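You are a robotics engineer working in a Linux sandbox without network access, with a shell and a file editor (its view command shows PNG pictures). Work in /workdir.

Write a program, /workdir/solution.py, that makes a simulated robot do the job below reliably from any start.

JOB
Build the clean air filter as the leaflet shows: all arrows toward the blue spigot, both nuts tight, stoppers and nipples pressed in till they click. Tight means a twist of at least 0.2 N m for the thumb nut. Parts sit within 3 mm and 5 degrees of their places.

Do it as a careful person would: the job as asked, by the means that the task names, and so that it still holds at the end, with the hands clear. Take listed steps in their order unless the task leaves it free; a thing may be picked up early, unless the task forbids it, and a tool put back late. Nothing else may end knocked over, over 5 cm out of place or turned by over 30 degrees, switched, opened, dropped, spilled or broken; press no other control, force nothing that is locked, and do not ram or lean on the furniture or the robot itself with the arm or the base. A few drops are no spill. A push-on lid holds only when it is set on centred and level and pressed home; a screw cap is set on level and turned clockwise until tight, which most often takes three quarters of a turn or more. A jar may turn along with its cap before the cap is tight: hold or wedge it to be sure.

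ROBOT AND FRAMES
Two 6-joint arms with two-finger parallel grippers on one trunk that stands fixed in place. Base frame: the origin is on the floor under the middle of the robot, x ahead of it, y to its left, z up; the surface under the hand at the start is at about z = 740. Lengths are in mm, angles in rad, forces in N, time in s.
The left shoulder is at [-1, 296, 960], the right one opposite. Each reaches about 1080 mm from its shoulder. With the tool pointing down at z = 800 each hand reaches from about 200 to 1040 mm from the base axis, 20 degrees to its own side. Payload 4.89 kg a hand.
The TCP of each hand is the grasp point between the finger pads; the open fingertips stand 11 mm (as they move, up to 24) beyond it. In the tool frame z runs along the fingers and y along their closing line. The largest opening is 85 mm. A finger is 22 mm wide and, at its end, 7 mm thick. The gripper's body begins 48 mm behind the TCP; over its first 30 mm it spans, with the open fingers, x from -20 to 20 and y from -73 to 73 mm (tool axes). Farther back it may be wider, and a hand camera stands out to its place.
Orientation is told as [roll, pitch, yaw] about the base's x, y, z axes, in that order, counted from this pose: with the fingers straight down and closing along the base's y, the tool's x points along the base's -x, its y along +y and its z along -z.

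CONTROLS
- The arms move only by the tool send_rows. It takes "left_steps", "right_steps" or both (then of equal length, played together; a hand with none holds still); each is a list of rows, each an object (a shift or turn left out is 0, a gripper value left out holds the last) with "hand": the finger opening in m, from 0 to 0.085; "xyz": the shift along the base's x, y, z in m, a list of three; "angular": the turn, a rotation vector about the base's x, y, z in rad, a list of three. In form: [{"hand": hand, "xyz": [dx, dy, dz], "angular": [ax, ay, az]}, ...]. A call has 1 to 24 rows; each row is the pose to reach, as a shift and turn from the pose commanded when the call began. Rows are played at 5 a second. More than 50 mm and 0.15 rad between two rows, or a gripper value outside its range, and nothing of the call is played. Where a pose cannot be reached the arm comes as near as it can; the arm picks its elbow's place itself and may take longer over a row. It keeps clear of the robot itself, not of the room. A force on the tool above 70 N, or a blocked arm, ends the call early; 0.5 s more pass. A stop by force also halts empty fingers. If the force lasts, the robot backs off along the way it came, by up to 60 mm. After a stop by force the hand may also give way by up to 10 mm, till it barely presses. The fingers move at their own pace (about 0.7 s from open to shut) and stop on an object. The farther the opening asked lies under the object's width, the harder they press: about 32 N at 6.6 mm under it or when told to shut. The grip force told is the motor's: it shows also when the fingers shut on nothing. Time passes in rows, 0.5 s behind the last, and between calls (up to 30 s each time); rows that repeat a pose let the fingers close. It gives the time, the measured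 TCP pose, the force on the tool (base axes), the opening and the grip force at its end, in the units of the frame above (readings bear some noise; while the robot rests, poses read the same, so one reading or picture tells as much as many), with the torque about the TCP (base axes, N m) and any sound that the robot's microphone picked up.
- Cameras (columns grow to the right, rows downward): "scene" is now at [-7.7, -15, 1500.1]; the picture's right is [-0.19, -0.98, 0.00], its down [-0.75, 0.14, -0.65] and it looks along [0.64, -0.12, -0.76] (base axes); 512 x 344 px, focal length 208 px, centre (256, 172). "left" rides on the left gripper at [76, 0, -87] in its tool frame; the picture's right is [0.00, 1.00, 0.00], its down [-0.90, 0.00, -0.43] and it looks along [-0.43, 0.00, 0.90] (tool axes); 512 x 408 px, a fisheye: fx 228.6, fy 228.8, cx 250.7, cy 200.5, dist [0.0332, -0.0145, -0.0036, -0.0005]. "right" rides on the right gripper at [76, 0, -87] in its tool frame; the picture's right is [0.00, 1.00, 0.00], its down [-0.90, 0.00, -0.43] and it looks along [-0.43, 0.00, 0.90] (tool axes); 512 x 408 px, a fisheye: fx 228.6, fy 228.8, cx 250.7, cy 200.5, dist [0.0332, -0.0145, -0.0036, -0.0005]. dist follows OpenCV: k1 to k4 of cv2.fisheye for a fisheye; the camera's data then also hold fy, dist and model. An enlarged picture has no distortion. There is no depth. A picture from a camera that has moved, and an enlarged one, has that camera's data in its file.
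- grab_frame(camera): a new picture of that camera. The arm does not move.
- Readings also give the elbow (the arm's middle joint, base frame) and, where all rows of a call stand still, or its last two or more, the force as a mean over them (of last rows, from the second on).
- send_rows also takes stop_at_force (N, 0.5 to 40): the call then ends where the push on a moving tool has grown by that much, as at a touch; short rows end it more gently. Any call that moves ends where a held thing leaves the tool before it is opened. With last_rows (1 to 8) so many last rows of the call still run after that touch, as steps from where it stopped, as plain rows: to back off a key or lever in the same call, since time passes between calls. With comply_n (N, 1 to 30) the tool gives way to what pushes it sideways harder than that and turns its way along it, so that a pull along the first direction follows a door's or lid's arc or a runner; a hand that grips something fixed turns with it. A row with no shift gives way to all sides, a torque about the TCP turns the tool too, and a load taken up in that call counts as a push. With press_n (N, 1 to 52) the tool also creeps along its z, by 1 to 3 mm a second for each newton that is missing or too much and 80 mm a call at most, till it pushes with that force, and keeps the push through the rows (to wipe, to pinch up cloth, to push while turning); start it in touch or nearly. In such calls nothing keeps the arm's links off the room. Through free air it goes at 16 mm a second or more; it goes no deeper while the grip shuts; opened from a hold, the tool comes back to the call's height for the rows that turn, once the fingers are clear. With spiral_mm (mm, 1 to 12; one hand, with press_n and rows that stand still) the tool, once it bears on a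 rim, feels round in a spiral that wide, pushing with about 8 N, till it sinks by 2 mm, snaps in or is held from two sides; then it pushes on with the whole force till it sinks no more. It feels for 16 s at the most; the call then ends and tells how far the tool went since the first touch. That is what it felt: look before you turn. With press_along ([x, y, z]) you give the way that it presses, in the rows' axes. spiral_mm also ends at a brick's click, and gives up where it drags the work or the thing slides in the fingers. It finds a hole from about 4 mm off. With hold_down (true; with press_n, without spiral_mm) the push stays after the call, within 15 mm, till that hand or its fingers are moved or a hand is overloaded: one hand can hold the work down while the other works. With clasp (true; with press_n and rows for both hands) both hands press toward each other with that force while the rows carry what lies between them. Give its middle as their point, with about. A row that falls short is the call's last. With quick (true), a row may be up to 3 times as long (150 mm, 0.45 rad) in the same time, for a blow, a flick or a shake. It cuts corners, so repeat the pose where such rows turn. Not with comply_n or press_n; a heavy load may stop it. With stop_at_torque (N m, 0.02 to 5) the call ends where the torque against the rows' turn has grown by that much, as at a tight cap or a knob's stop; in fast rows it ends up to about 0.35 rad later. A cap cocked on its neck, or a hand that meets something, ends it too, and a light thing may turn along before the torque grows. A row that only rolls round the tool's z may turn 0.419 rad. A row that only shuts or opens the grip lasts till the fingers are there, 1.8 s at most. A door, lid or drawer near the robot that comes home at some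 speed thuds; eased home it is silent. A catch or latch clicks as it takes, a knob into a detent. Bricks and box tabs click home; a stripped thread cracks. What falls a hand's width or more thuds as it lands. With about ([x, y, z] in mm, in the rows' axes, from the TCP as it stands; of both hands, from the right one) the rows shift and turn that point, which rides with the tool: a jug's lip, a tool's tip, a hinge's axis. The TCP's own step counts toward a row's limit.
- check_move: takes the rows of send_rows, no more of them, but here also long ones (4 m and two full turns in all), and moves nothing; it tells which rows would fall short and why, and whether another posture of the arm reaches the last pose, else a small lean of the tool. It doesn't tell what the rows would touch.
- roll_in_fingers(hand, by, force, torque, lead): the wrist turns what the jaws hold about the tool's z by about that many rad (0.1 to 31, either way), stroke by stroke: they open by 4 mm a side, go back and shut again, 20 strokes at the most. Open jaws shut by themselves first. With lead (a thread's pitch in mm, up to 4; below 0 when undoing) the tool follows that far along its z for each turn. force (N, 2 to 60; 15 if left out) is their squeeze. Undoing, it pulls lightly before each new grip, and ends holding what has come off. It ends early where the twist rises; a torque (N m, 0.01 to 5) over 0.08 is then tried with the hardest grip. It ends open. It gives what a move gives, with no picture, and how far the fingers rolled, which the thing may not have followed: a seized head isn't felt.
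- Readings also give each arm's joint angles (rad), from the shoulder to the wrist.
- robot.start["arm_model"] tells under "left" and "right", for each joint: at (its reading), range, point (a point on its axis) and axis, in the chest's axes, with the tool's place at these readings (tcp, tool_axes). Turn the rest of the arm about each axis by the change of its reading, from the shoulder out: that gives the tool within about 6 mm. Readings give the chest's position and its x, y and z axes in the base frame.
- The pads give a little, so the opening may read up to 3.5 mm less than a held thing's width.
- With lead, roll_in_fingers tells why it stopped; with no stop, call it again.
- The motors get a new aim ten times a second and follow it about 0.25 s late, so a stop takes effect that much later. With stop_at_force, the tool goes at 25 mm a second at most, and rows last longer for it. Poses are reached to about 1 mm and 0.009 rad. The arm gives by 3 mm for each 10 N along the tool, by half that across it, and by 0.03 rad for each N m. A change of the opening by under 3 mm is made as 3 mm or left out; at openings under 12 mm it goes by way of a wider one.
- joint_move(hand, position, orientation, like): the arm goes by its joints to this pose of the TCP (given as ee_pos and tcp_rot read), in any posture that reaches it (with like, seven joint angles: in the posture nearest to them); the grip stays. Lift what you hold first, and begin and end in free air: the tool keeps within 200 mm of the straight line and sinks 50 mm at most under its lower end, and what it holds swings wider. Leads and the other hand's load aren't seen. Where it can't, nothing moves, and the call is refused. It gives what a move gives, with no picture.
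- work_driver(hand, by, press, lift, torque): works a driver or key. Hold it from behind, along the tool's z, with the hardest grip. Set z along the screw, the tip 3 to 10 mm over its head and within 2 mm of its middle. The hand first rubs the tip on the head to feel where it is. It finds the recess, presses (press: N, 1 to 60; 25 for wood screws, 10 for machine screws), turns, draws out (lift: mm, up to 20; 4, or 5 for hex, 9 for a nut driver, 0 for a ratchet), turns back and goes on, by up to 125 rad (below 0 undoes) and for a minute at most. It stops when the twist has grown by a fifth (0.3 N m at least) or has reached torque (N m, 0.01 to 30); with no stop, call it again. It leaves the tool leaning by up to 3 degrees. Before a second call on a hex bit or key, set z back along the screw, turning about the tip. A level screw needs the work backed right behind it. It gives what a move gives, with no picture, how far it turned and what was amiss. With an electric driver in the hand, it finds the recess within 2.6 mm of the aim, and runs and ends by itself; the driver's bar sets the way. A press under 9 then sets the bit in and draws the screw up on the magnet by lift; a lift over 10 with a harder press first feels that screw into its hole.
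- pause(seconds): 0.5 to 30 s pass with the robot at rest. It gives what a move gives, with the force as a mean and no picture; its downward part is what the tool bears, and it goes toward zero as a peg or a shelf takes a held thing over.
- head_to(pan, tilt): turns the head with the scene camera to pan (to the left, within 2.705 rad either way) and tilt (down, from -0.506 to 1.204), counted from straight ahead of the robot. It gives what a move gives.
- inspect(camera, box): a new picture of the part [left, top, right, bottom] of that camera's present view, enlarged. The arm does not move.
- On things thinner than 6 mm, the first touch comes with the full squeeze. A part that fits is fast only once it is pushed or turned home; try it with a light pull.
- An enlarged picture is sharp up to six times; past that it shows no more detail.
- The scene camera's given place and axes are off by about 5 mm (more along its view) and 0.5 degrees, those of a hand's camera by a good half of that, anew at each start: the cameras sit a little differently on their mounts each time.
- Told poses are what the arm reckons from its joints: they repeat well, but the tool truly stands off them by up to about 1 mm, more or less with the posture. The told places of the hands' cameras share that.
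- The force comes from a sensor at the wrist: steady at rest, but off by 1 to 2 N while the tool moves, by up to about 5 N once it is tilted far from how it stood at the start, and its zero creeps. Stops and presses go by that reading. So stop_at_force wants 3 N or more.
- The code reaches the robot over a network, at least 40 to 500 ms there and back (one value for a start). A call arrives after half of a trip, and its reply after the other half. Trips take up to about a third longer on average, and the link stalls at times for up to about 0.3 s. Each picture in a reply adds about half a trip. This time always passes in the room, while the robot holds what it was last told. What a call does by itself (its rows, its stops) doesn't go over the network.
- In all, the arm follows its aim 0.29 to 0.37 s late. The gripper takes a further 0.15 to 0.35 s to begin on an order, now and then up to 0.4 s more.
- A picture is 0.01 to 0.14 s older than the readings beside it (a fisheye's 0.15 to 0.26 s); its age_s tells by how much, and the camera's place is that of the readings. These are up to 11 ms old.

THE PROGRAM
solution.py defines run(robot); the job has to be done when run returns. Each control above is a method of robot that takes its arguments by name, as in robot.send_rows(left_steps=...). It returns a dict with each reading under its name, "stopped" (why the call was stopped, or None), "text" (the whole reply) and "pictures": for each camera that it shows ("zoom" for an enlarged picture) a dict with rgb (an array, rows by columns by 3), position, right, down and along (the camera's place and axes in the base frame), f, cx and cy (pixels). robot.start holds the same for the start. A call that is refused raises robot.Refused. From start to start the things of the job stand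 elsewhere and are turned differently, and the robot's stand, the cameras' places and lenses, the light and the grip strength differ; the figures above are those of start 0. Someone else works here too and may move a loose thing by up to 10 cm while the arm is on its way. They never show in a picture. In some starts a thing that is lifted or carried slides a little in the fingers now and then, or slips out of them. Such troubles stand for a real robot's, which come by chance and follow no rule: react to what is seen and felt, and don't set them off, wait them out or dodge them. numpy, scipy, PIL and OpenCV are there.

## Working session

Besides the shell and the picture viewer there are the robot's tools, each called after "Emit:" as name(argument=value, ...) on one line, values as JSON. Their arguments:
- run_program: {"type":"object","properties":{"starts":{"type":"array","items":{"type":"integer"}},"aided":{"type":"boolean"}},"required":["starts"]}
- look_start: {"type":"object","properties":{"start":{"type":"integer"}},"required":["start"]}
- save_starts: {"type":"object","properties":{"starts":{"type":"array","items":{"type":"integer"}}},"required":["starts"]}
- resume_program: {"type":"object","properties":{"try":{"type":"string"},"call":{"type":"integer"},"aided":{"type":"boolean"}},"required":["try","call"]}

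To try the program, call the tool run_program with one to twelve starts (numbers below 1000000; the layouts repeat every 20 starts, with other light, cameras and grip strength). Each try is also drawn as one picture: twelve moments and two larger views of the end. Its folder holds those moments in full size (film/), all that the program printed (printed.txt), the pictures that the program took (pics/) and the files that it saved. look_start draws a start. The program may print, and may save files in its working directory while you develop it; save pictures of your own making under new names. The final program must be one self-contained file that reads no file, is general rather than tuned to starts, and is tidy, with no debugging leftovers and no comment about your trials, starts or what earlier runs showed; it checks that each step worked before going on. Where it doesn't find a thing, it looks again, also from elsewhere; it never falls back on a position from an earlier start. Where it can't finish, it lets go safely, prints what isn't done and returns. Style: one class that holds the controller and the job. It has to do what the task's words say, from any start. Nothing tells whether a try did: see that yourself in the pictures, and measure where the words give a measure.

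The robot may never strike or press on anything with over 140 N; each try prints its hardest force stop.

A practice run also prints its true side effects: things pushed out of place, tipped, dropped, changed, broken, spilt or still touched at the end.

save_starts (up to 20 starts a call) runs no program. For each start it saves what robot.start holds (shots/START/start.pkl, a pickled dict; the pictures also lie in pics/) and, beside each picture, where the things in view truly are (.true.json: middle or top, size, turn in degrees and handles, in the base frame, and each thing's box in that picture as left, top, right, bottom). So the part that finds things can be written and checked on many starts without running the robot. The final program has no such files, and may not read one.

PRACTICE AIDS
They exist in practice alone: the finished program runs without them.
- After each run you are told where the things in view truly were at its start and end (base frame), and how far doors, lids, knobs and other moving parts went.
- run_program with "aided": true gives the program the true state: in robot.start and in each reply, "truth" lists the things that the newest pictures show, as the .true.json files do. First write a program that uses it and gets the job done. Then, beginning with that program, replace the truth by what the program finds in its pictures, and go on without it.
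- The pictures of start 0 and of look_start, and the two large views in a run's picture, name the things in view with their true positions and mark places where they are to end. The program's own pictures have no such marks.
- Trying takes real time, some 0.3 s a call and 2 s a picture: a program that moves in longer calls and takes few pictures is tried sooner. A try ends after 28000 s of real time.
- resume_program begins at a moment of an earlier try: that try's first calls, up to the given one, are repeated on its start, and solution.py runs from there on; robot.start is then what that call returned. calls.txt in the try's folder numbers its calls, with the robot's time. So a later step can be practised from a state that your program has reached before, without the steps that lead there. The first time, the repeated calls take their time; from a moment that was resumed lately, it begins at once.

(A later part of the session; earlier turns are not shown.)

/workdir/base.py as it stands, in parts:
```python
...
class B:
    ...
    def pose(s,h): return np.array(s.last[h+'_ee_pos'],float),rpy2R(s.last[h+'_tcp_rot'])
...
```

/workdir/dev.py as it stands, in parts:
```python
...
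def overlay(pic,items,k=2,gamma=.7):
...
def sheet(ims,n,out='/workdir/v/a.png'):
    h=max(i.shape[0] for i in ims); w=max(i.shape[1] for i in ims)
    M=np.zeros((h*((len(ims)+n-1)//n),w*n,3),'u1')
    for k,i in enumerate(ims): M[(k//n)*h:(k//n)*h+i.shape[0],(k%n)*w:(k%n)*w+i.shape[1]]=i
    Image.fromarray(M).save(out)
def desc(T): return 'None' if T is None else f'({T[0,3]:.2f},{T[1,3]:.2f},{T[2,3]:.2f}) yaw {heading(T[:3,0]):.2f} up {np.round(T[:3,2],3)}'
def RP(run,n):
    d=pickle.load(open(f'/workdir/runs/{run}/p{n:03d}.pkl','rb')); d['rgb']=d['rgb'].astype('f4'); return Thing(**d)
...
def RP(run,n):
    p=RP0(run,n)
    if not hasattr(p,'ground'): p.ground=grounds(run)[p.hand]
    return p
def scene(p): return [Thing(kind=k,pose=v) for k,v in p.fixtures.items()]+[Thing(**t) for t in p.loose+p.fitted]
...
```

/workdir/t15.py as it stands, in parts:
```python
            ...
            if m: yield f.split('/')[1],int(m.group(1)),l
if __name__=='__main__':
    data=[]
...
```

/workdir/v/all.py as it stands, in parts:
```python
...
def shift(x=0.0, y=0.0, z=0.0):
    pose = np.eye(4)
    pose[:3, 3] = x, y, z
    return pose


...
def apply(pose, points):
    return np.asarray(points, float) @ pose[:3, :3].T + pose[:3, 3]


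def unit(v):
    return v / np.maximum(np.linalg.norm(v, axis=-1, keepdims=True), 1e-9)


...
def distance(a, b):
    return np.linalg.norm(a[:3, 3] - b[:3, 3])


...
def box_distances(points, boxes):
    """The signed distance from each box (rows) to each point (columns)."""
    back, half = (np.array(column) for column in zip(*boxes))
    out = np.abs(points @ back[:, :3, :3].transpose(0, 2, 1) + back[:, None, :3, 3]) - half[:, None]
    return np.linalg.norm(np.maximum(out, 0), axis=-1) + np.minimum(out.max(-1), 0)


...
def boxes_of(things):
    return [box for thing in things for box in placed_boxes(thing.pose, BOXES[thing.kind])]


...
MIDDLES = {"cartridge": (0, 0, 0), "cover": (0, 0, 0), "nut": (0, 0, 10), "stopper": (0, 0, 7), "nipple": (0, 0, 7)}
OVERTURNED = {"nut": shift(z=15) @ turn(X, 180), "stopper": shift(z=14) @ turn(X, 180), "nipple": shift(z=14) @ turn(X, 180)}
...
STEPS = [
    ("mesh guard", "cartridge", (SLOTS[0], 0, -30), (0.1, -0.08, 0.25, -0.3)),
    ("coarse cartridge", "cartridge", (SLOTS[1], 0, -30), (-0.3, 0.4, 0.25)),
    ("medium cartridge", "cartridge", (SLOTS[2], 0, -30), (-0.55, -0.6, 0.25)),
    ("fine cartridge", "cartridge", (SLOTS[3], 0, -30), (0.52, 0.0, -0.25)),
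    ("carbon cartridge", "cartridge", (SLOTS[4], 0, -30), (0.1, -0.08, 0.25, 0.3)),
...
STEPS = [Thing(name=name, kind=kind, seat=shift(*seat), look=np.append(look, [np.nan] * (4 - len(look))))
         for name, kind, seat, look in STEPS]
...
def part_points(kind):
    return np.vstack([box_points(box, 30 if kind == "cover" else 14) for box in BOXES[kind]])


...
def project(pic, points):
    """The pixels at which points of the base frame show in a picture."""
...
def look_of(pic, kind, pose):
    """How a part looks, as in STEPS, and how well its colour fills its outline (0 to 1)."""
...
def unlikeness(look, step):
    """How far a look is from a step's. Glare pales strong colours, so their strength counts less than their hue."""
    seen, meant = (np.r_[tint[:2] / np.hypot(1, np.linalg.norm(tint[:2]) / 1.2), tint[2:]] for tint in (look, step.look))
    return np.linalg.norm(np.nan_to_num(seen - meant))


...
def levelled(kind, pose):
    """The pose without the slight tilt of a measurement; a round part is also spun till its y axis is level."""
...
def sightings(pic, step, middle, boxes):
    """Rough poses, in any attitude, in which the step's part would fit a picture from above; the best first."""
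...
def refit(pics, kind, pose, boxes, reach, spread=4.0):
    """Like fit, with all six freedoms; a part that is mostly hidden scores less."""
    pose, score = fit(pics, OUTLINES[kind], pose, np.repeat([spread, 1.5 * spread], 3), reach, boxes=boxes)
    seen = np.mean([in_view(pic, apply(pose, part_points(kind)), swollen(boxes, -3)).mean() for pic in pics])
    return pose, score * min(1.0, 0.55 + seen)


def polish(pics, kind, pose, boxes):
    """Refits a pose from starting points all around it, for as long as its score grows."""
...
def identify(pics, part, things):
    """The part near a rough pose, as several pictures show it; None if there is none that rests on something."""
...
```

View /workdir/v/a.png

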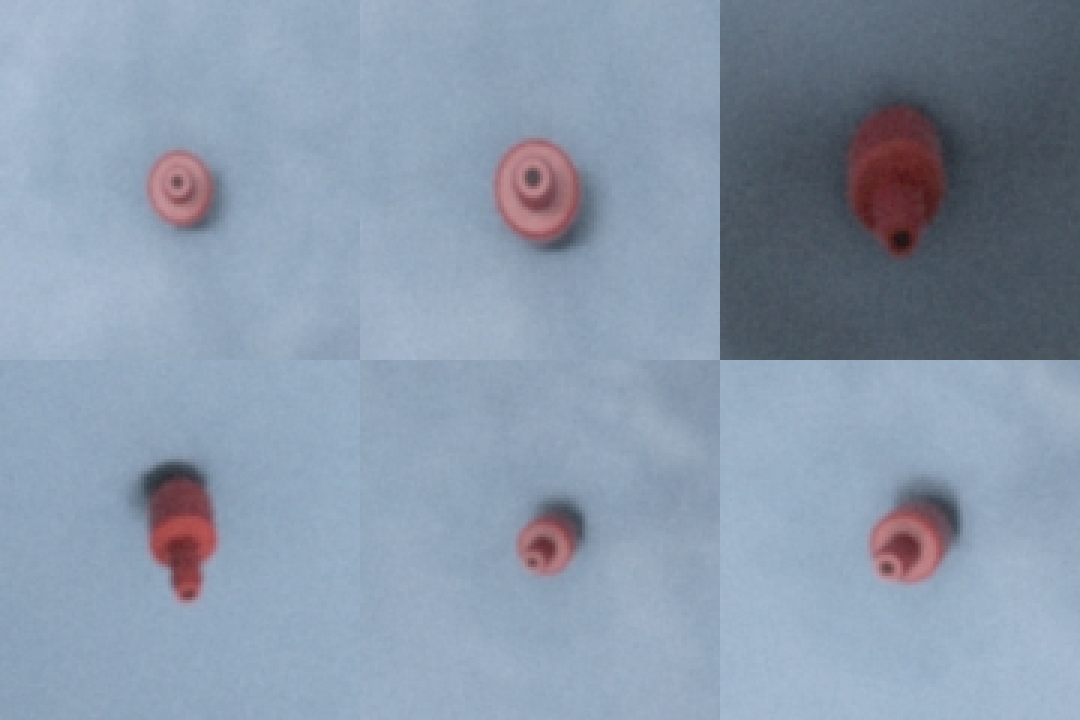

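```bash
cd /workdir && cat > t22.py <<'E'
from dev import *
run='015_start418'; pics=[RP(run,n) for n in (138,139,140)]; things=scene(pics[0]); step=STEPS[14]; kind='nipple'
boxes=boxes_of(things); opaque = boxes_of(thing for thing in things if thing.kind != "cover")
c=np.array([645,-378,755.])
S=sightings(pics[0],step,pics[0].point,boxes)
eye=pics[0].pose[:3,3]
for i,p in enumerate(S):
    m=apply(p,MIDDLES[kind])
    if np.linalg.norm(np.cross(unit(c-eye),m-eye))<6: print(i,desc(p))
T=shift(645,-378,747.6)
print([refit([p],kind,T,opaque,2.0)[1] for p in pics], refit(pics,kind,T,opaque,2.0)[1])
T,s=refit(pics,kind,T,opaque,2.0); print(desc(T))
for p in pics: print(look_of(p,kind,T),unlikeness(look_of(p,kind,T)[0],step))
r=identify(pics,Thing(kind=kind,pose=T),things); print(r and (r.score,desc(r.pose)))
sheet([overlay(p,[('nipple',T)],3)[tuple(slice(max(0,int(v*3)-150),int(v*3)+150) for v in project(p,c)[::-1])] for p in pics],3)
E
python t22.py
```

```text
0 (636.32,-382.42,813.15) yaw 155.85 up [0.01 0.2  0.98]
1 (637.08,-380.76,813.04) yaw -119.85 up [-0.1  -0.04  0.99]
2 (644.85,-375.40,758.33) yaw -36.14 up [-0.21 -0.37 -0.91]
3 (644.08,-377.04,758.90) yaw -48.11 up [-0.1  -0.14 -0.99]
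4 (644.67,-377.28,758.96) yaw 131.88 up [ 0.1   0.04 -0.99]
5 (635.72,-381.24,826.96) yaw 11.96 up [ 0.1   0.04 -0.99]
6 (646.65,-377.64,745.40) yaw -119.83 up [-0.32  0.09  0.94]
7 (646.13,-375.70,745.04) yaw 36.08 up [-0.1  -0.04  0.99]
8 (635.02,-382.89,826.60) yaw 155.85 up [ 0.2   0.27 -0.94]
9 (643.66,-374.36,814.39) yaw -48.13 up [-0.47 -0.38  0.8 ]
10 (641.41,-380.11,745.63) yaw 131.89 up [0.28 0.3  0.91]
11 (636.06,-379.74,826.05) yaw 11.98 up [ 0.19 -0.47 -0.86]
12 (641.00,-381.82,746.65) yaw 143.86 up [0.34 0.55 0.77]
13 (644.82,-376.15,757.32) yaw -36.14 up [-0.35 -0.55 -0.76]
37 (640.21,-382.77,747.99) yaw 143.86 up [0.46 0.68 0.57]
48 (639.52,-383.02,754.95) yaw 143.86 up [ 0.55  0.72 -0.42]
53 (636.91,-380.66,825.35) yaw -83.94 up [-0.64 -0.05 -0.76]
54 (628.11,-383.37,814.64) yaw 108.01 up [0.61 0.2  0.77]
[0.5241409681697493, 0.7449464280778738, 0.7768797431354155] 0.7180959756702536
(644.39,-377.49,747.25) yaw -1.80 up [-0.03  0.01  1.  ]
(array([ 0.68, -0.1 , -0.09,   nan]), np.float64(0.7894736842105263)) 0.2615920637306907
(array([ 1.22, -0.05, -0.18,   nan]), np.float64(0.9886898749863421)) 0.07985540859234483
(array([ 1.08, -0.06, -0.3 ,   nan]), np.float64(0.8028636100436911)) 0.12438061681885494
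None
```

View /workdir/v/a.png

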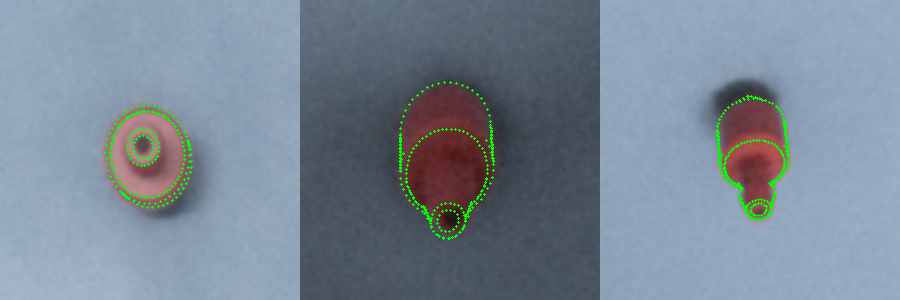

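```bash
cd /workdir && cat >> t22.py <<'E'
for start in (T,T@OVERTURNED[kind]):
    pose,s=polish(pics,kind,start,opaque); print(desc(pose),s,[refit([pic], kind, pose, opaque, 1.0, 0.7)[1] for pic in pics], box_distances(apply(levelled(kind,pose), part_points(kind)), boxes_of(things)).min())
print([(t.kind,t.pose[:3,3]) for t in things if distance(t.pose,T)<100])
E
python t22.py | tail -3
```

```text
(644.45,-377.51,747.14) yaw -6.37 up [-0.03  0.01  1.  ] 0.7136811240093758 [0.6572731291383733, 0.7250301730145942, 0.7756390810778521] 1.1418339613464923
(644.20,-377.29,759.84) yaw -6.84 up [ 0.02 -0.03 -1.  ] 0.8170791510408222 [0.8696037652232383, 0.8536261814593024, 0.7696160659872783] -7.156666372188965
[]
```

```bash
cd /workdir && awk '/INJECT stopper/{f=1} f' runs/015_start401/log.txt | cut -c1-210 | head -75
```

```text
INJECT stopper row 9/28 tool (568.3,-79.0,843.2) yaw 102.1 up [ 0.01 -0.01 -1.  ]
TROUBLE [82] #311 t960.4 stopper: the held thing left the tool (injected); tool (568.3,-79.0,843.2) yaw 102.1 up [ 0.01 -0.01 -1.  ] w 0.0
  [83] #314 t966 seat cover 0.88 d [-1.68 -0.26  0.  ] r [0.   0.   0.33] 
  [84] #315 t966 seated stopper fill 0.38 unl 0.21 0.42 d [ 0.07 -1.75 -0.02] r [ 0.  0. -0.] 
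SURVEY BEGIN [84] lost_at [569.1 -78.2 873.1] ['stopper']
SURVEY t 969.3 [85] stopper 580,-403 0.80; blue ni 788,-68 0.79; red nip 747,207 0.77; stopper 515,-128 0.57 MISSING []
  [89] #325 t986 examine stopper 0.00 d [0. 0. 0.] r [0. 0. 0.] (514.7,-127.6,748.0) yaw -121.2 up [ 0.52  0.85 -0.  ]
PLAN stopper at [ 514.68 -127.55  748.  ] up [ 0.52  0.86 -0.  ] right w16 o30 tilt 40>50 cam high cost 10.7 direct 0.4s #325
  [90] #328 t1000 confirm stopper fill 0.94 [-0.01  0.11 -0.36   nan] 0.51 d [ 7.55 11.46  0.  ] r [  0.    0.  175.9] 
PLAN stopper at [ 522.23 -116.09  748.  ] up [-0.58 -0.82  0.  ] right w16 o30 tilt 40>50 cam high cost 10.1 direct 0.4s #328
  [91] #331 t1010 confirm stopper fill 0.96 [ 0.02  0.06 -0.35   nan] 0.50 d [ -8.35 -10.99   0.  ] r [  0.     0.   177.11] 
PLAN stopper at [ 513.88 -127.08  748.  ] up [ 0.62  0.79 -0.  ] right w16 o30 tilt 40>50 cam high cost 10.7 direct 0.5s #331
  [92] #334 t1021 confirm stopper fill 0.95 [-0.04  0.04 -0.35   nan] 0.51 d [1.16 1.39 0.  ] r [0.   0.   1.45] 
  [92] #337 t1029 grasp stopper 15.60 d [0.36 0.37 0.04] r [-0.26  0.03  0.19] 
  [93] #341 t1039 seat cover 0.88 d [-0.08  0.12  0.  ] r [0.   0.   0.07] 
  [94] #342 t1039 grip stopper 0.28 d [0.28 0.16 0.21] r [-0.   -3.64 -0.  ] 
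TROUBLE [95] #343 t1038.8 stopper: it is not seen between the fingers; tool (709.0,-40.6,893.3) yaw 110.7 up [-0.27  0.72 -0.64] w 15.6
  [96] #346 t1046 grip stopper 0.32 d [0.35 0.12 0.3 ] r [-0.   -4.44 -0.  ] 
  [97] #354 t1060 seat cover 0.90 d [0.15 0.11 0.  ] r [ 0.    0.   -0.04] 
PLAN stopper at [ 579.9  -402.85  748.  ] up [ 0.9  -0.44  0.  ] right w16 o30 tilt 0>0 cam low cost 0.3 relay [ 542.43 -294.19  748.  ] 0.9s #354
  [98] #356 t1066 confirm stopper fill 0.91 [ 0.09 -0.02 -0.17   nan] 0.68 d [-0.17 -0.02  0.  ] r [0.   0.   0.76] 
  [98] #359 t1074 grasp stopper 16.10 d [-0.16  0.36  0.2 ] r [-0.1  -0.21  0.03] 
  [99] #362 t1080 grip stopper 0.64 d [0.73 0.08 0.52] r [-0.   -1.81  0.03] 
PLAN stopper at [ 542.43 -294.19  748.  ] up [0.71 0.71 0.  ] right w16 o30 tilt 40>50 cam low cost 11.7 direct 0.4s #366
  [100] #368 t1092 confirm stopper fill 0.98 [ 0.08 -0.02 -0.2    nan] 0.75 d [-2.01  1.29  0.  ] r [ 0.    0.   -0.48] 
  [100] #371 t1100 grasp stopper 16.10 d [ 0.28 -0.14  0.34] r [-0.09 -0.34  0.25] 
  [101] #374 t1107 seat cover 0.61 d [-0.31 -0.23  0.  ] r [0.   0.   0.02] 
  [102] #375 t1107 grip stopper 0.62 d [ 0.36 -0.86  0.07] r [ 0.06  0.91 -0.08] 
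  [102] #378 t1112 insert stopper -1.27 d [ 0.51  0.53 -1.27] r [-0.01  0.11 -0.17] F [0.5, 3.5, 8.6] z 840.9
  [103] #382 t1119 seated stopper fill 1.00 unl 0.09 0.70 d [-0.18 -0.13  0.1 ] r [ 0.  0. -0.] 
   #384 t1125.1 send_rows ['heard: snap']
  [103] #384 t1125 press stopper 1.00 d [ 0.58 -0.01  0.03] r [ 0.01  0.21 -0.06] F [-1.1, -0.6, 3.0] z 855.0
  [107] #394 t1147 examine stopper 0.00 d [0. 0. 0.] r [0. 0. 0.] (462.8,-94.0,748.0) yaw 135.0 up [-0.71  0.71  0.  ]
PLAN stopper at [462.8  -94.04 748.  ] up [-0.71  0.71  0.  ] right w16 o30 tilt 40>50 cam high cost 10.4 direct 0.5s #394
  [108] #396 t1155 confirm stopper fill 0.93 [-0.04  0.05 -0.36   nan] 0.51 d [-9.4   7.82  0.  ] r [  -0.      0.   -176.27] 
PLAN stopper at [453.4  -86.22 748.  ] up [ 0.75 -0.66 -0.  ] right w16 o30 tilt 40>50 cam high cost 10.6 direct 0.4s #396
  [109] #399 t1166 confirm stopper fill 0.94 [-0.01  0.02 -0.35   nan] 0.52 d [ 2.73 -2.41  0.  ] r [-0.    0.   -2.76] 
  [109] #402 t1173 grasp stopper 15.60 d [ 0.44  0.04 -0.06] r [-0.15 -0.03 -0.39] 
  [110] #406 t1183 seat cover 0.90 d [ 0.12 -0.78  0.  ] r [ 0.    0.   -0.03] 
  [111] #407 t1183 grip stopper 0.32 d [ 0.61 -0.34  0.48] r [-0.   -3.72 -0.  ] 
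TROUBLE [112] #408 t1182.8 stopper: it is not seen between the fingers; tool (684.2,-159.3,891.8) yaw -69.9 up [ 0.27 -0.72 -0.64] w 15.6
  [113] #412 t1195 grip stopper 0.34 d [-0.19 -0.58 -0.06] r [ 0.01 -7.41  0.01] 
  [114] #419 t1209 seat cover 0.91 d [0.19 0.63 0.  ] r [ 0.    0.   -0.02] 
  [118] #427 t1225 examine stopper 0.00 d [0. 0. 0.] r [0. 0. 0.] (462.8,-74.0,748.0) yaw 135.0 up [-0.71  0.71  0.  ]
PLAN stopper at [462.84 -74.04 748.  ] up [-0.71  0.71  0.  ] right w16 o30 tilt 40>50 cam high cost 10.4 direct 0.4s #427
  [119] #429 t1234 confirm stopper fill 0.94 [-0.02  0.07 -0.35   nan] 0.50 d [-7.89  6.42  0.  ] r [  -0.      0.   -175.91] 
PLAN stopper at [454.95 -67.63 748.  ] up [ 0.76 -0.65 -0.  ] right w16 o30 tilt 40>50 cam high cost 10.6 direct 0.4s #429
  [120] #432 t1244 confirm stopper fill 0.94 [ 0.02  0.08 -0.38   nan] 0.53 d [ 2.14 -1.87  0.  ] r [-0.    0.   -2.56] 
  [120] #435 t1252 grasp stopper 15.60 d [-0.07 -0.25  0.34] r [ 0.41 -0.01 -0.31] 
  [121] #439 t1261 seat cover 0.89 d [-0.02 -0.33  0.  ] r [0. 0. 0.] 
  [122] #440 t1261 grip stopper 0.36 d [0.06 0.56 0.1 ] r [-0.03 -4.89 -0.03] 
TROUBLE [123] #441 t1261.0 stopper: it is not seen between the fingers; tool (683.5,-160.1,891.7) yaw -69.8 up [ 0.27 -0.72 -0.64] w 15.6
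  [124] #445 t1273 grip stopper 0.32 d [0.11 0.21 0.05] r [ 0.   -0.53  0.  ] 
  [125] #452 t1287 seat cover 0.91 d [-0.04  0.37  0.  ] r [0. 0. 0.] 
  [129] #460 t1303 examine stopper 0.00 d [0. 0. 0.] r [0. 0. 0.] (462.8,-74.0,748.0) yaw 135.0 up [-0.71  0.71  0.  ]
PLAN stopper at [462.84 -74.04 748.  ] up [-0.71  0.71  0.  ] right w16 o30 tilt 40>50 cam high cost 10.4 direct 0.4s #460
  [130] #462 t1311 confirm stopper fill 0.93 [-0.02  0.07 -0.35   nan] 0.52 d [-9.34  7.87  0.  ] r [  -0.      0.   -176.46] 
PLAN stopper at [453.5  -66.18 748.  ] up [ 0.75 -0.66 -0.  ] right w16 o30 tilt 40>50 cam high cost 10.6 direct 0.4s #462
  [131] #465 t1322 confirm stopper fill 0.94 [-0.01  0.02 -0.36   nan] 0.56 d [ 3.4  -2.74  0.  ] r [-0.   -0.   -2.85] 
PLAN stopper at [456.9  -68.91 748.  ] up [ 0.72 -0.7  -0.  ] right w16 o30 tilt 40>50 cam high cost 10.6 direct 0.4s #465
  [132] #467 t1325 confirm stopper fill 0.94 [ 0.03  0.06 -0.38   nan] 0.54 d [-0.36  0.48  0.  ] r [-0.    0.   -2.19] 
  [132] #470 t1333 grasp stopper 15.60 d [0.6  0.5  0.04] r [ 0.37 -0.07 -0.37] 
  [133] #474 t1342 seat cover 0.89 d [ 0.05 -0.37  0.  ] r [ 0.    0.   -0.02] 
  [134] #475 t1342 grip stopper 0.33 d [ 0.2  -0.5   0.19] r [ 0.01 -3.63  0.02] 
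TROUBLE [135] #476 t1342.3 stopper: it is not seen between the fingers; tool (684.7,-159.9,892.2) yaw -69.9 up [ 0.27 -0.72 -0.64] w 15.6
  [136] #480 t1355 grip stopper 0.33 d [-0.46 -1.17 -0.25] r [ 0.04 -4.96  0.05] 
  [137] #487 t1368 seat cover 0.91 d [-0.07  0.48  0.  ] r [0.   0.   0.01] 
  [141] #495 t1384 examine stopper 0.00 d [0. 0. 0.] r [0. 0. 0.] (462.8,-74.0,748.0) yaw 135.0 up [-0.71  0.71  0.  ]
PLAN stopper at [462.84 -74.04 748.  ] up [-0.71  0.71  0.  ] right w16 o30 tilt 40>50 cam high cost 10.4 direct 0.4s #495
  [142] #497 t1393 confirm stopper fill 0.93 [-0.01  0.06 -0.35   nan] 0.48 d [-0.45 -1.52  0.  ] r [0.   0.   1.62] 
  [142] #502 t1403 grasp stopper 15.60 d [ 0.21 -0.36 -0.06] r [0.18 0.39 0.07] 
  [143] #506 t1414 seat cover 0.89 d [ 0.07 -0.58  0.  ] r [ 0.    0.   -0.01] 
  [144] #507 t1414 grip stopper 0.37 d [0.31 0.37 0.17] r [-0.03 -6.32 -0.03] 
TROUBLE [145] #508 t1414.5 stopper: it is not seen between the fingers; tool (684.2,-159.6,891.6) yaw -69.5 up [ 0.26 -0.72 -0.64] w 15.6
  [146] #512 t1427 grip stopper 0.31 d [ 0.67 -0.66  0.39] r [-0.   -0.02 -0.  ] 
```

```bash
cd /workdir && awk '/INJECT nipple/{f=1} f' runs/015_start406/log.txt | cut -c1-260 | head -45; grep -n -i "70" runs/015_start406/calls.txt | grep -i "force" | head -5 | cut -c1-300
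```

```text
INJECT nipple row 12/19 tool (684.4,-191.6,919.8) yaw -110.1 up [ 0.27  0.72 -0.64]
TROUBLE [102] #425 t1249.7 blue nipple: the held thing left the tool (injected); tool (684.4,-191.6,919.8) yaw -110.1 up [ 0.27  0.72 -0.64] w 0.0
  [103] #428 t1256 seat cover 0.88 d [ 0.35 -0.18  0.  ] r [0.   0.   0.02] 
  [104] #429 t1256 seated nipple fill 0.56 unl 0.69 0.34 d [ 0.12  0.87 -0.04] r [0. 0. 0.] 
SURVEY BEGIN [104] lost_at [ 684.1 -191.5  949.5] ['blue nipple']
SURVEY t 1260.0 [105] blue ni 647,-91 0.72 MISSING []
PLAN blue nipple at [647.11 -91.26 748.  ] up [-0.4   0.92  0.  ] right w36.8 o50.8 tilt 30>30 cam low cost 17.9 relay [459.41 -60.5  748.  ] 2.3s #431
  [106] #433 t1269 confirm nipple fill 0.41 [-0.54  0.5  -0.05   nan] 0.67 d [-1.07  0.94  0.  ] r [-0.   -0.    0.02] 
  [106] #436 t1277 grasp nipple 13.70 d [-0.74 -0.17  1.62] r [ 0.35 -0.18 -0.23] 
TROUBLE [107] #438 t1279.2 blue nipple: the fingers did not close on it; tool (629.6,-85.6,771.0) yaw -156.6 up [ 0.46  0.2  -0.86] w 51.7
  [108] #441 t1285 seat cover 0.90 d [ 0.04 -0.02  0.  ] r [ 0.  0. -0.] 
  [109] #442 t1285 seated nipple fill 0.32 unl 0.61 0.38 d [ 0.79 -0.08 -0.05] r [0. 0. 0.] 
SURVEY BEGIN [109] lost_at [643.22 -83.91 748.  ] ['blue nipple']
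SURVEY t 1288.7 [110] blue ni 647,-87 0.63 MISSING []
PLAN blue nipple at [646.62 -86.9  748.  ] up [-0.41  0.91  0.  ] right w36.8 o50.8 tilt 30>30 cam low cost 17.5 relay [459.41 -60.5  748.  ] 2.2s #444
  [111] #446 t1296 confirm nipple fill 0.42 [-0.55  0.5  -0.05   nan] 0.66 d [-0.45  0.14  0.  ] r [0.   0.   0.46] 
   #449 t1304.5 send_rows ['stopped in row 1 (right hand): the force on the tool passed its limit at 70 N (the readings are from after the stop); the commanded pose is now the measured one']
  [111] #449 t1304 grasp nipple 30.00 d [-0.38  0.65  1.42] r [ 0.05  0.12 -0.01] 
TROUBLE [112] #451 t1306.4 blue nipple: the fingers did not close on it; tool (630.0,-81.5,771.2) yaw -155.3 up [ 0.45  0.21 -0.87] w 50.7
  [113] #454 t1312 seat cover 0.89 d [ 0.46 -0.25  0.  ] r [0.   0.   0.02] 
  [114] #455 t1312 seated nipple fill 0.34 unl 0.63 0.39 d [ 0.47  0.45 -0.03] r [ 0.  0. -0.] 
SURVEY BEGIN [114] lost_at [643.23 -80.41 748.  ] ['blue nipple']
SURVEY t 1316.1 [115] blue ni 647,-89 0.62 MISSING []
PLAN blue nipple at [647.02 -88.75 748.  ] up [-0.49  0.87  0.  ] right w16 o23 tilt 36>36 cam low cost 16.8 relay [459.41 -60.5  748.  ] 2.0s #457
  [116] #459 t1325 confirm nipple fill 0.72 [-0.54  0.5  -0.04   nan] 0.79 d [0.04 0.45 0.  ] r [0.   0.   0.78] 
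  [116] #462 t1334 grasp nipple 15.20 d [-0.25  0.19  0.26] r [-0.02  0.09  0.05] 
  [117] #465 t1340 grip nipple 0.71 d [ 0.3  -0.74  0.34] r [0.07 0.32 0.12] 
PLAN blue nipple at [459.41 -60.5  748.  ] up [-0.71  0.71  0.  ] right w16 o30 tilt 40>50 cam high cost 10.4 direct 0.5s #469
  [118] #471 t1352 confirm nipple fill 0.77 [-0.51  0.5  -0.1    nan] 0.84 d [ 0.56 -0.14  0.  ] r [ 0.    0.   -0.39] 
  [118] #476 t1363 grasp nipple 15.60 d [ 0.19 -0.74 -0.56] r [ 0.03  0.15 -0.18] 
  [119] #480 t1373 seat cover 0.87 d [-0.14  0.4   0.  ] r [ 0.    0.   -0.02] 
  [120] #481 t1373 grip nipple 0.84 d [-0.39 -0.58 -1.  ] r [ 0.18 -0.06  0.22] 
  [120] #484 t1380 insert nipple -0.14 d [-0.28 -0.14 -0.14] r [-0.11 -0.15 -0.26] F [-0.3, 1.3, 0.3] z 840.8
  [121] #488 t1389 seated nipple fill 0.21 unl 0.11 0.65 d [-0.05 -0.45 -0.04] r [0. 0. 0.] 
   #491 t1396.4 send_rows ['heard: snap']
  [121] #491 t1396 press nipple 1.00 d [ 0.97 -0.55 -0.69] r [-0.12 -0.63 -0.26] F [-1.6, -0.2, 2.3] z 869.6
END t 1406.8 fitted 16 cpu 65.474720131
```

```bash
cd /workdir && cat > t23.py <<'E'
from dev import *
import sys
ims=[]
def crop(p,c,items=(),half=70,k=2):
    im=overlay(p,list(items),k); uv=(project(p,np.array(c,float))*k).astype(int)
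    im=np.pad(im,((half*k,half*k),(half*k,half*k),(0,0)))
    return im[uv[1]:uv[1]+2*half*k,uv[0]:uv[0]+2*half*k]
if __name__=='__main__':
  for a in sys.argv[1:]:
    run,ns=a.split(':')
    for n in ns.split(','):
        p=RP(run,int(n)); im=overlay(p,[],1); im=cv2.resize(im,(380,380*im.shape[0]//im.shape[1]),interpolation=cv2.INTER_AREA); cv2.putText(im,run[-3:]+':'+n,(3,14),0,.5,(255,255,0)); ims.append(im)
  sheet(ims,4)
E
python t23.py 015_start401:86,87,88,89,90,92,94,102 015_start406:105,106,111,116; python - <<'E'
from dev import *
p=RP('015_start401',90); print([(t['name'],t['centre'],t['tilt']) for t in p.truth if 'stopp' in t['name']])
p=RP('015_start406',106); print([(t['name'],t['centre'],t['tilt']) for t in p.truth if 'nipp' in t['name']]); print(p.fixtures['housing'][:3,3],p.fixtures['block'][:3,3])
E
```

```text
[('blanking stopper', [696.0, 33.0, 820.0], 0), ('blanking stopper', [518.0, -121.0, 751.0], 180)]
[('pressure nipple', [699.0, -118.0, 828.0], 0), ('pressure nipple', [643.0, -80.0, 748.0], 90)]
[698.94 -80.78 808.09] [591.47 -80.83 756.  ]
```

View /workdir/v/a.png

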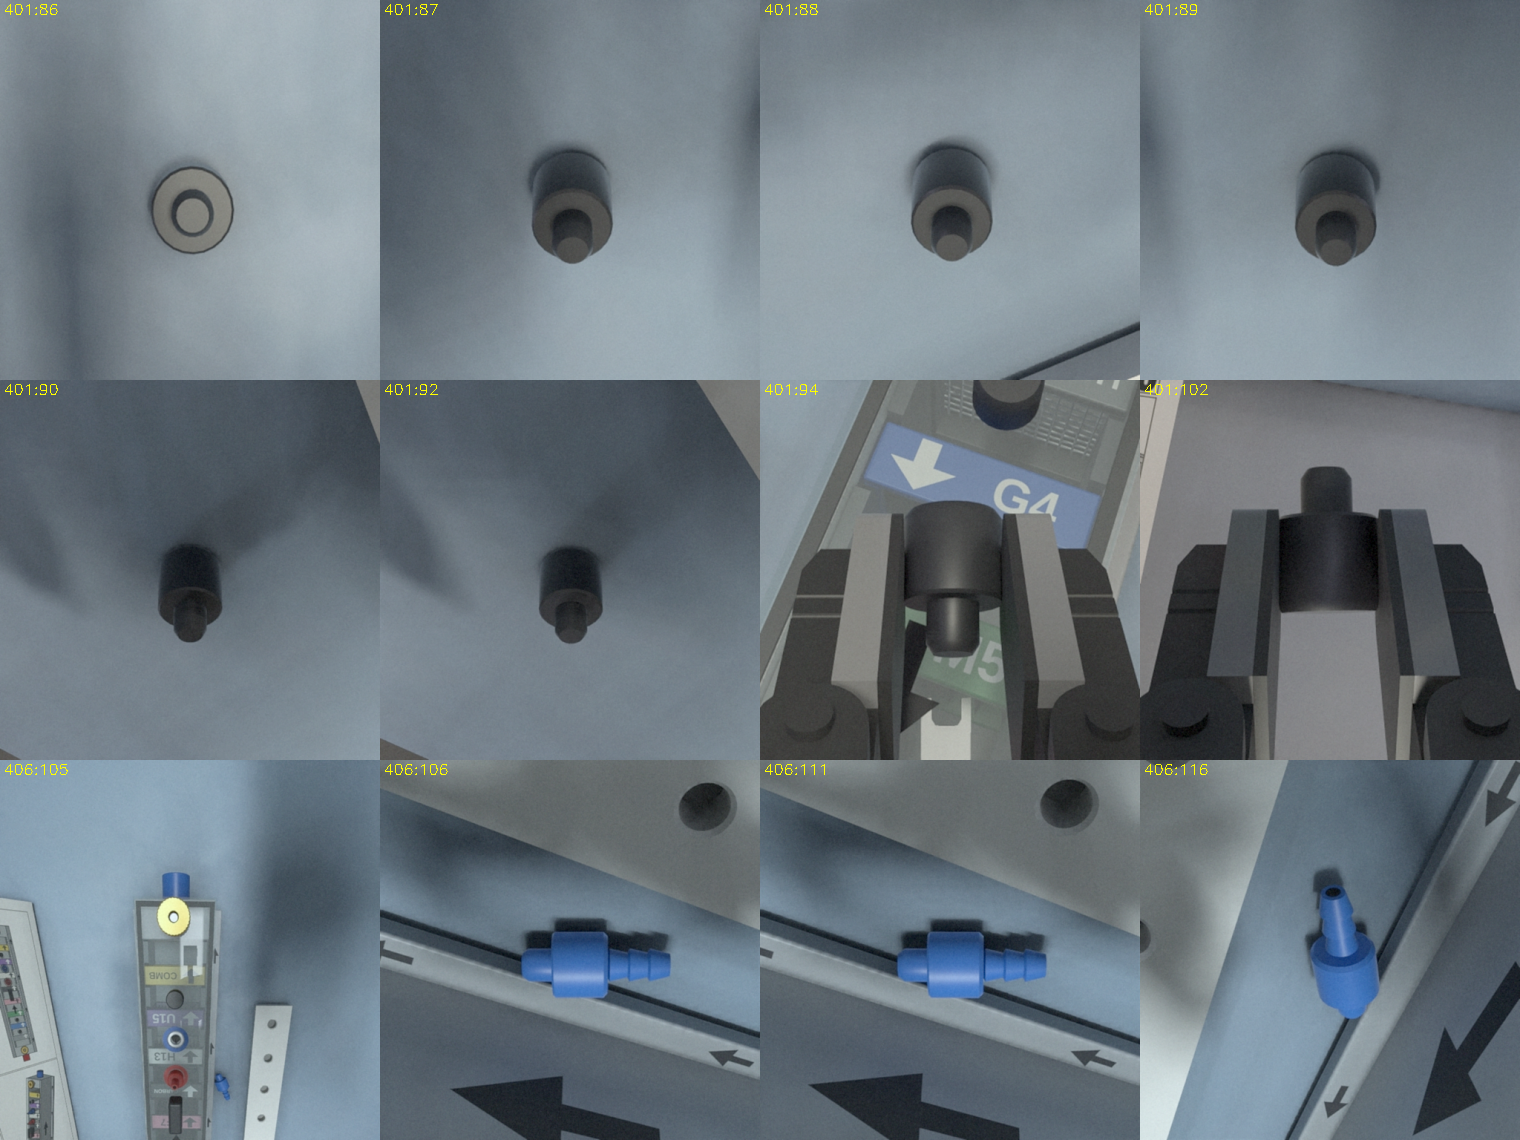

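```bash
cd /workdir && awk '/PLAN red nipple/{f=1} f' runs/015_start401/log.txt | cut -c1-230 | grep -v LOOKFALLEN | head -30; echo; awk '/INJECT nipple/{f=1} f' runs/015_start412/log.txt | cut -c1-230 | head -40
```

```text
PLAN red nipple at [747.24 207.06 748.  ] up [-0.55 -0.83 -0.  ] left w16 o30 tilt 0>0 cam low cost 2.1 relay [462.95 -14.04 748.  ] 1.0s #596
  [171] #599 t1620 confirm nipple fill 0.95 [ 1.31 -0.14 -0.2    nan] 0.81 d [-0.01  0.76  0.  ] r [-0.   -0.   -0.18] 
  [171] #603 t1629 grasp nipple 16.10 d [-0.35  0.61  0.3 ] r [-0.1   0.06  0.05] 
  [172] #607 t1639 grip nipple 0.73 d [-0.26  0.15  0.05] r [-0.    0.66 -0.01] 
PLAN red nipple at [462.95 -14.04 748.  ] up [0. 1. 0.] right w16 o30 tilt 40>50 cam high cost 12.2 direct 1.3s #611
  [173] #614 t1659 confirm nipple fill 0.91 [ 1.24 -0.12 -0.22   nan] 0.84 d [-2.68 -0.72  0.  ] r [-0.    0.    0.23] 
  [173] #617 t1667 grasp nipple 16.10 d [ 0.02 -0.32 -0.16] r [ 0.29 -0.4  -0.03] 
   #619 t1672.9 send_rows ['stopped in row 12 (right hand): the held thing left the tool; the commanded pose is now the measured one']
TROUBLE [174] #620 t1672.9 red nipple: stopped in row 12 (right hand): the held thing left the tool; the commanded pose is now the measured one; tool (561.2,-63.1,833.0) yaw 88.7 up [-0.01 -0.   -1.  ] w 0.0
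  [175] #623 t1678 seat cover 0.87 d [ 0.6  -0.04  0.  ] r [ 0.    0.   -0.11] 
  [176] #624 t1678 seated nipple fill 0.35 unl 0.72 0.45 d [ 0.54 -0.19  0.02] r [0.   0.   0.01] 
SURVEY BEGIN [176] lost_at [561.1 -62.9 863.2] ['red nipple']
SURVEY t 1681.6 [177] blue ni 788,-68 0.79; red nip 533,-42 0.71 MISSING []
PLAN red nipple at [533.28 -41.73 748.  ] up [-0.25  0.97 -0.  ] right w16 o30 tilt 40>50 cam high cost 10.6 direct 0.4s #626
  [178] #628 t1687 confirm nipple fill 0.85 [ 1.3  -0.16 -0.24   nan] 0.86 d [ 0.05 -0.    0.  ] r [ 0.   -0.   -0.03] 
  [178] #632 t1697 grasp nipple 16.10 d [-0.08 -0.13  0.24] r [-0.02  0.31 -0.06] 
   #635 t1704.5 send_rows ['heard: thud, thud']
INJECT nipple row 8/26 tool (612.3,-89.0,879.2) yaw 97.3 up [ 0.    0.01 -1.  ]
TROUBLE [179] #636 t1704.5 red nipple: the held thing left the tool (injected); tool (612.3,-89.0,879.2) yaw 97.3 up [ 0.    0.01 -1.  ] w 0.0
  [180] #639 t1710 seat cover 0.87 d [-0.26 -0.15  0.  ] r [0.   0.   0.02] 
  [181] #640 t1710 seated nipple fill 0.36 unl 0.73 0.47 d [ 0.5  -0.07  0.02] r [0.   0.   0.01] 
SURVEY BEGIN [181] lost_at [612.2 -89.2 908.7] ['red nipple']
  [230] #752 t2054 fallen nipple 0.62 d [788.86 -67.25 747.55] r [-59.45  75.03  59.45] (788.9,-67.3,747.6) yaw 74.2 up [ 0.23  0.97 -0.  ]
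SURVEY t 2679.4 [300] blue ni 788,-68 0.82 MISSING ['red nipple']
END t 2693.2 fitted 14 cpu 359.682063335

INJECT nipple row 3/12 tool (463.2,-46.0,814.8) yaw 131.3 up [ 0.41  0.06 -0.91]
TROUBLE [106] #399 t1081.3 blue nipple: the held thing left the tool (injected); tool (463.2,-46.0,814.8) yaw 131.3 up [ 0.41  0.06 -0.91] w 0.0
  [107] #402 t1086 seat cover 0.90 d [-0.21 -0.18  0.  ] r [ 0.    0.   -0.01] 
  [108] #403 t1086 seated nipple fill 0.43 unl 0.62 0.37 d [-0.26 -1.09 -0.04] r [0. 0. 0.] 
SURVEY BEGIN [108] lost_at [463.2 -45.7 844.4] ['blue nipple']
SURVEY t 1089.4 [109] blue ni 509,-69 0.65 MISSING []
PLAN blue nipple at [509.2  -69.31 748.  ] up [0.59 0.81 0.  ] right w16 o30 tilt 20>20 cam low cost 2.9 relay [440.16   6.99 748.  ] 2.7s #405
  [110] #407 t1099 confirm nipple fill 0.88 [-0.48  0.5  -0.08   nan] 0.79 d [-0.96  0.43  0.  ] r [ 0.   -0.   -0.09] 
  [110] #412 t1108 grasp nipple 14.70 d [-0.03  0.21 -0.09] r [ 0.01  0.21 -0.29] 
   #413 t1109.3 send_rows ['stopped in row 2 (right hand): the held thing left the tool; the commanded pose is now the measured one']
TROUBLE [111] #415 t1111.1 blue nipple: it slipped out of the fingers; tool (505.9,-58.6,800.3) yaw -126.6 up [ 0.27 -0.2  -0.94] w 0.0
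  [112] #418 t1115 seat cover 0.91 d [0.46 0.03 0.  ] r [ 0.    0.   -0.02] 
  [113] #419 t1115 seated nipple fill 0.36 unl 0.59 0.37 d [ 0.3   0.51 -0.02] r [ 0.  0. -0.] 
SURVEY BEGIN [113] lost_at [505.9 -58.6 800.3] ['blue nipple']
SURVEY t 1118.6 [114] blue ni 509,-68 0.73 MISSING []
PLAN blue nipple at [509.08 -68.22 748.  ] up [0.6 0.8 0. ] right w16 o30 tilt 20>20 cam low cost 2.9 relay [440.16   6.99 748.  ] 2.8s #421
  [115] #423 t1126 confirm nipple fill 0.87 [-0.46  0.51 -0.08   nan] 0.77 d [-1.37 -0.54  0.  ] r [ 0.    0.   -0.06] 
  [115] #426 t1133 grasp nipple 14.40 d [ 0.05 -0.52  0.31] r [-0.01 -0.2   0.32] 
   #427 t1134.2 send_rows ['stopped in row 2 (right hand): the held thing left the tool; the commanded pose is now the measured one']
TROUBLE [116] #429 t1135.9 blue nipple: it slipped out of the fingers; tool (505.6,-58.4,800.9) yaw -126.3 up [ 0.28 -0.2  -0.94] w 0.0
  [117] #432 t1140 seat cover 0.91 d [0.08 0.08 0.  ] r [ 0.    0.   -0.01] 
  [118] #433 t1140 seated nipple fill 0.51 unl 0.66 0.54 d [-0.44  0.38 -0.03] r [ 0.    0.   -0.01] 
SURVEY BEGIN [118] lost_at [505.6 -58.4 800.9] ['blue nipple']
SURVEY t 1143.5 [119] blue ni 531,-86 0.72 MISSING []
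PLAN blue nipple at [531.2  -85.68 748.  ] up [0.47 0.88 0.  ] right w16 o30 tilt 36>36 cam low cost 9.1 relay [440.16   6.99 748.  ] 3.2s #435
  [120] #437 t1152 confirm nipple fill 0.82 [-0.53  0.53 -0.03   nan] 0.84 d [-1.35 -0.67  0.  ] r [-0.   0.  -0.8] 
  [120] #440 t1159 grasp nipple 15.30 d [ 0.67 -0.3   0.16] r [-0.06  0.22 -0.08] 
  [121] #443 t1164 grip nipple 0.72 d [-0.3  -0.21  0.03] r [-0.05  0.49 -0.08] 
PLAN blue nipple at [440.16   6.99 748.  ] up [0. 1. 0.] right w16 o30 tilt 40>50 cam high cost 10.7 direct 0.5s #447
  [122] #450 t1179 confirm nipple fill 0.79 [-0.43  0.52 -0.09   nan] 0.83 d [-0.74  1.19  0.  ] r [-0.   -0.    0.03] 
  [122] #455 t1189 grasp nipple 15.90 d [ 0.19 -0.16  0.54] r [ 0.12 -0.13  0.07] 
  [123] #459 t1199 seat cover 0.90 d [-0.59 -0.1   0.  ] r [ 0.    0.   -0.01] 
  [124] #460 t1199 grip nipple 0.89 d [ 0.62 -0.39  0.15] r [-0.18  0.34 -0.22] 
  [124] #465 t1205 insert nipple -1.55 d [-0.31 -0.11 -1.55] r [ 0.26 -0.32 -0.16] F [0.1, 3.7, 1.7] z 840.0
  [125] #469 t1213 seated nipple fill 0.14 unl 0.10 0.71 d [-0.25 -0.12 -0.04] r [0. 0. 0.] 
   #471 t1218.3 send_rows ['heard: snap']
  [125] #471 t1218 press nipple 1.00 d [ 0.57  0.49 -1.1 ] r [-0.11 -0.4   0.28] F [-1.8, 0.7, 3.4] z 869.2
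END t 1227.1 fitted 16 cpu 84.588036147
```

```bash
cd /workdir && awk '/INJECT nipple/{f=1} f' runs/015_start400/log.txt | cut -c1-230 | head -42; echo; awk '/PLAN mesh/{f=1} f' runs/015_start412/log.txt | cut -c1-230 | head -14
```

```text
INJECT nipple row 5/11 tool (546.0,79.9,799.6) yaw -134.9 up [ 0.  0. -1.]
TROUBLE [126] #480 t1229.0 blue nipple: the held thing left the tool (injected); tool (546.0,79.9,799.6) yaw -134.9 up [ 0.  0. -1.] w 0.0
  [127] #483 t1234 seat cover 0.91 d [ 0.29 -0.67  0.  ] r [ 0.    0.   -0.17] 
  [128] #484 t1234 seated nipple fill 0.27 unl 0.58 0.40 d [ 1.03 -0.06 -0.05] r [ 0.  0. -0.] 
SURVEY BEGIN [128] lost_at [546.1  79.9 829.1] ['blue nipple']
SURVEY t 1237.6 [129] blue ni 580,142 0.79 MISSING []
PLAN blue nipple at [580.01 141.58 748.  ] up [-0.23 -0.97  0.  ] right w16 o30 tilt 40>50 cam high cost 10.1 direct 0.5s #486
  [130] #488 t1243 confirm nipple fill 0.82 [-0.48  0.5  -0.11   nan] 0.86 d [-0.32  0.51  0.  ] r [ 0.    0.   -0.25] 
  [130] #491 t1250 grasp nipple 16.00 d [0.16 0.57 0.14] r [-0.14 -0.06  0.03] 
  [131] #495 t1260 seat cover 0.87 d [-0.34  0.6   0.  ] r [0.   0.   0.09] 
  [132] #496 t1260 grip nipple 0.91 d [-0.03  0.17 -0.3 ] r [-0.08  0.31 -0.09] 
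  [132] #499 t1263 insert nipple 6.58 d [-0.7  -0.38  6.58] r [ 0.09 -0.09 -0.15] F [0.9, -1.0, 1.3] z 847.9
   #500 t1266.7 send_rows ['the right tool went since the first touch: [1.8, -0.8, -2.0]', 'stopped in row 3 (right hand): the held thing left the tool; the commanded pose is now the measured one']
  [132] #500 t1267 insert spiral 4.78 d [ 1.4  -1.18  4.78] r [-0.14  0.24  0.07] F [0.5, -1.2, 0.7] z 846.1
TROUBLE [133] #501 t1266.7 blue nipple: it slipped out of the fingers; tool (714.8,-221.5,846.1) yaw 89.4 up [-0.    0.76 -0.65] w 0.0
  [134] #504 t1271 seat cover 0.86 d [ 0.62 -0.73  0.  ] r [ 0.    0.   -0.09] 
  [135] #505 t1271 seated nipple fill 0.42 unl 0.69 0.54 d [-0.63  0.31 -0.04] r [0.   0.   0.01] 
SURVEY BEGIN [135] lost_at [ 714.8 -221.5  846.1] ['blue nipple']
LOOKFALLEN [137] [ 714.8 -221.5  740. ] ['blue nipple']
  [140] #515 t1290 fallen nipple 0.84 d [ 728.65 -171.83  828.04] r [ 32.19 102.01 -24.38] (728.6,-171.8,828.0) yaw 145.0 up [ 0.79 -0.55 -0.27]
  [144] #527 t1331 examine nipple 0.77 d [-1.3   0.53  0.65] r [-0.04 -0.05  0.41] (727.3,-171.3,828.7) yaw 145.4 up [ 0.79 -0.55 -0.27]
SURVEY t 1331.2 [144] blue ni 727,-171 0.77 MISSING []
PLAN blue nipple at [ 727.35 -171.3   828.69] up [ 0.79 -0.55 -0.27] right w16 o30 tilt 0>16 cam low cost 0.9 relay [461.22 -65.67 748.  ] 1.0s #527
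  [145] #529 t1340 confirm nipple fill 0.85 [-0.32  0.45 -0.26   nan] 0.84 d [0.14 0.06 0.  ] r [-0.   -0.   -0.24] 
  [145] #533 t1346 grasp nipple 16.00 d [ 0.28 -0.51 -0.3 ] r [-0.3   0.07 -0.03] 
  [146] #536 t1352 grip nipple 0.68 d [-0.02 -1.27  0.19] r [0.04 0.63 0.15] 
PLAN blue nipple at [461.22 -65.67 748.  ] up [1. 0. 0.] right w16 o30 tilt 40>50 cam high cost 10.7 direct 0.6s #540
  [147] #543 t1368 confirm nipple fill 0.49 [-0.4   0.5  -0.18   nan] 0.85 d [ 0.77 -0.97  0.  ] r [ 0.   -0.    0.15] 
  [147] #546 t1374 grasp nipple 15.60 d [ 0.04  0.68 -0.16] r [ 0.09  0.39 -0.14] 
   #548 t1379.2 send_rows ['stopped in row 10 (right hand): the held thing left the tool; the commanded pose is now the measured one']
TROUBLE [148] #549 t1379.2 blue nipple: stopped in row 10 (right hand): the held thing left the tool; the commanded pose is now the measured one; tool (536.2,-105.7,814.8) yaw -68.5 up [-0.54  0.21 -0.81] w 0.0
  [149] #552 t1384 seat cover 0.90 d [ 0.19 -0.32  0.  ] r [ 0.    0.   -0.03] 
  [150] #553 t1384 seated nipple fill 0.52 unl 0.69 0.55 d [ 0.71  0.28 -0.05] r [0.   0.   0.02] 
SURVEY BEGIN [150] lost_at [ 536.6 -106.2  845. ] ['blue nipple']
SURVEY t 1386.6 [151] blue ni 543,-113 0.74 MISSING []
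PLAN blue nipple at [ 542.79 -113.32  748.  ] up [-0.63 -0.78 -0.  ] right w16 o30 tilt 40>50 cam high cost 10.1 direct 0.5s #555
  [152] #557 t1393 confirm nipple fill 0.79 [-0.53  0.51 -0.1    nan] 0.86 d [-0.63 -0.28  0.  ] r [0.   0.   0.08] 
  [152] #561 t1401 grasp nipple 16.00 d [-0.33 -0.18 -0.16] r [-0.17  0.25  0.29] 
  [153] #565 t1410 seat cover 0.86 d [-0.67  1.12  0.  ] r [0.   0.   0.13] 
  [154] #566 t1410 grip nipple 0.88 d [-0.05  0.52 -0.3 ] r [0.01 0.17 0.02] 
  [154] #571 t1416 insert nipple -0.72 d [ 0.09  0.08 -0.72] r [-0.05 -0.06  0.21] F [0.2, -2.1, 2.6] z 841.5
  [155] #575 t1424 seated nipple fill 0.28 unl 0.07 0.76 d [-0.33 -0.8   0.06] r [ 0.  0. -0.] 

PLAN mesh guard at [ 617.55 -609.32  770.  ] up [0. 0. 1.] right w16.0 o30.0 tilt 30>30 cam low cost 7.3 direct 0.1s #47
  [23] #50 t116 confirm cartridge fill 1.00 [ 0.09 -0.1   0.25 -0.34] 0.80 d [-0.48 -0.28  0.  ] r [0.   0.   0.22] 
  [23] #53 t122 grasp cartridge 15.90 d [-0.13  0.09  0.91] r [ 0.08  0.04 -0.49] 
  [24] #56 t129 seat housing 0.86 d [ 0.27 -0.63  0.  ] r [0.   0.   0.09] 
  [25] #57 t129 grip cartridge 0.83 d [-0.45  0.08  1.06] r [-0.29  0.54  0.22] 
  [25] #60 t136 insert cartridge -0.91 d [ 0.8   0.04 -0.91] r [-0.08  0.25  0.11] F [1.1, -0.4, 5.6] z 811.7
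  [26] #63 t139 seated cartridge fill 0.00 unl 0.13 0.90 d [-0.06  0.04 -0.31] r [ 0.    0.   -0.13] 
TROUBLE [27] #64 t139.3 mesh guard: it is not seen in its place; tool (590.1,-47.1,853.7) yaw -179.9 up [ 0.5  -0.01 -0.86] w 22.8
  [28] #67 t144 seat housing 0.80 d [0.75 0.48 0.  ] r [0.   0.   0.01] 
  [29] #68 t144 seated cartridge fill 1.00 unl 0.05 0.89 d [-0.13 -0.31 -0.08] r [ 0.    0.   -0.11] 
  [30] #69 t144 seated cartridge fill 1.00 unl 0.05 0.88 d [-0.13 -0.32 -0.09] r [ 0.   0.  -0.1] 
PLAN coarse cartridge at [575.26 249.61 770.  ] up [0. 0. 1.] right w16.0 o30.0 tilt 0>0 cam low cost 1.9 direct 0.0s #69
  [31] #71 t150 confirm cartridge fill 1.00 [-0.21  0.4   0.25 -0.03] 0.83 d [-0.54 -0.51  0.  ] r [ 0.    0.   -0.85] 
  [31] #76 t157 grasp cartridge 15.90 d [0.09 0.3  0.6 ] r [-0.22 -0.24 -0.09] 
```

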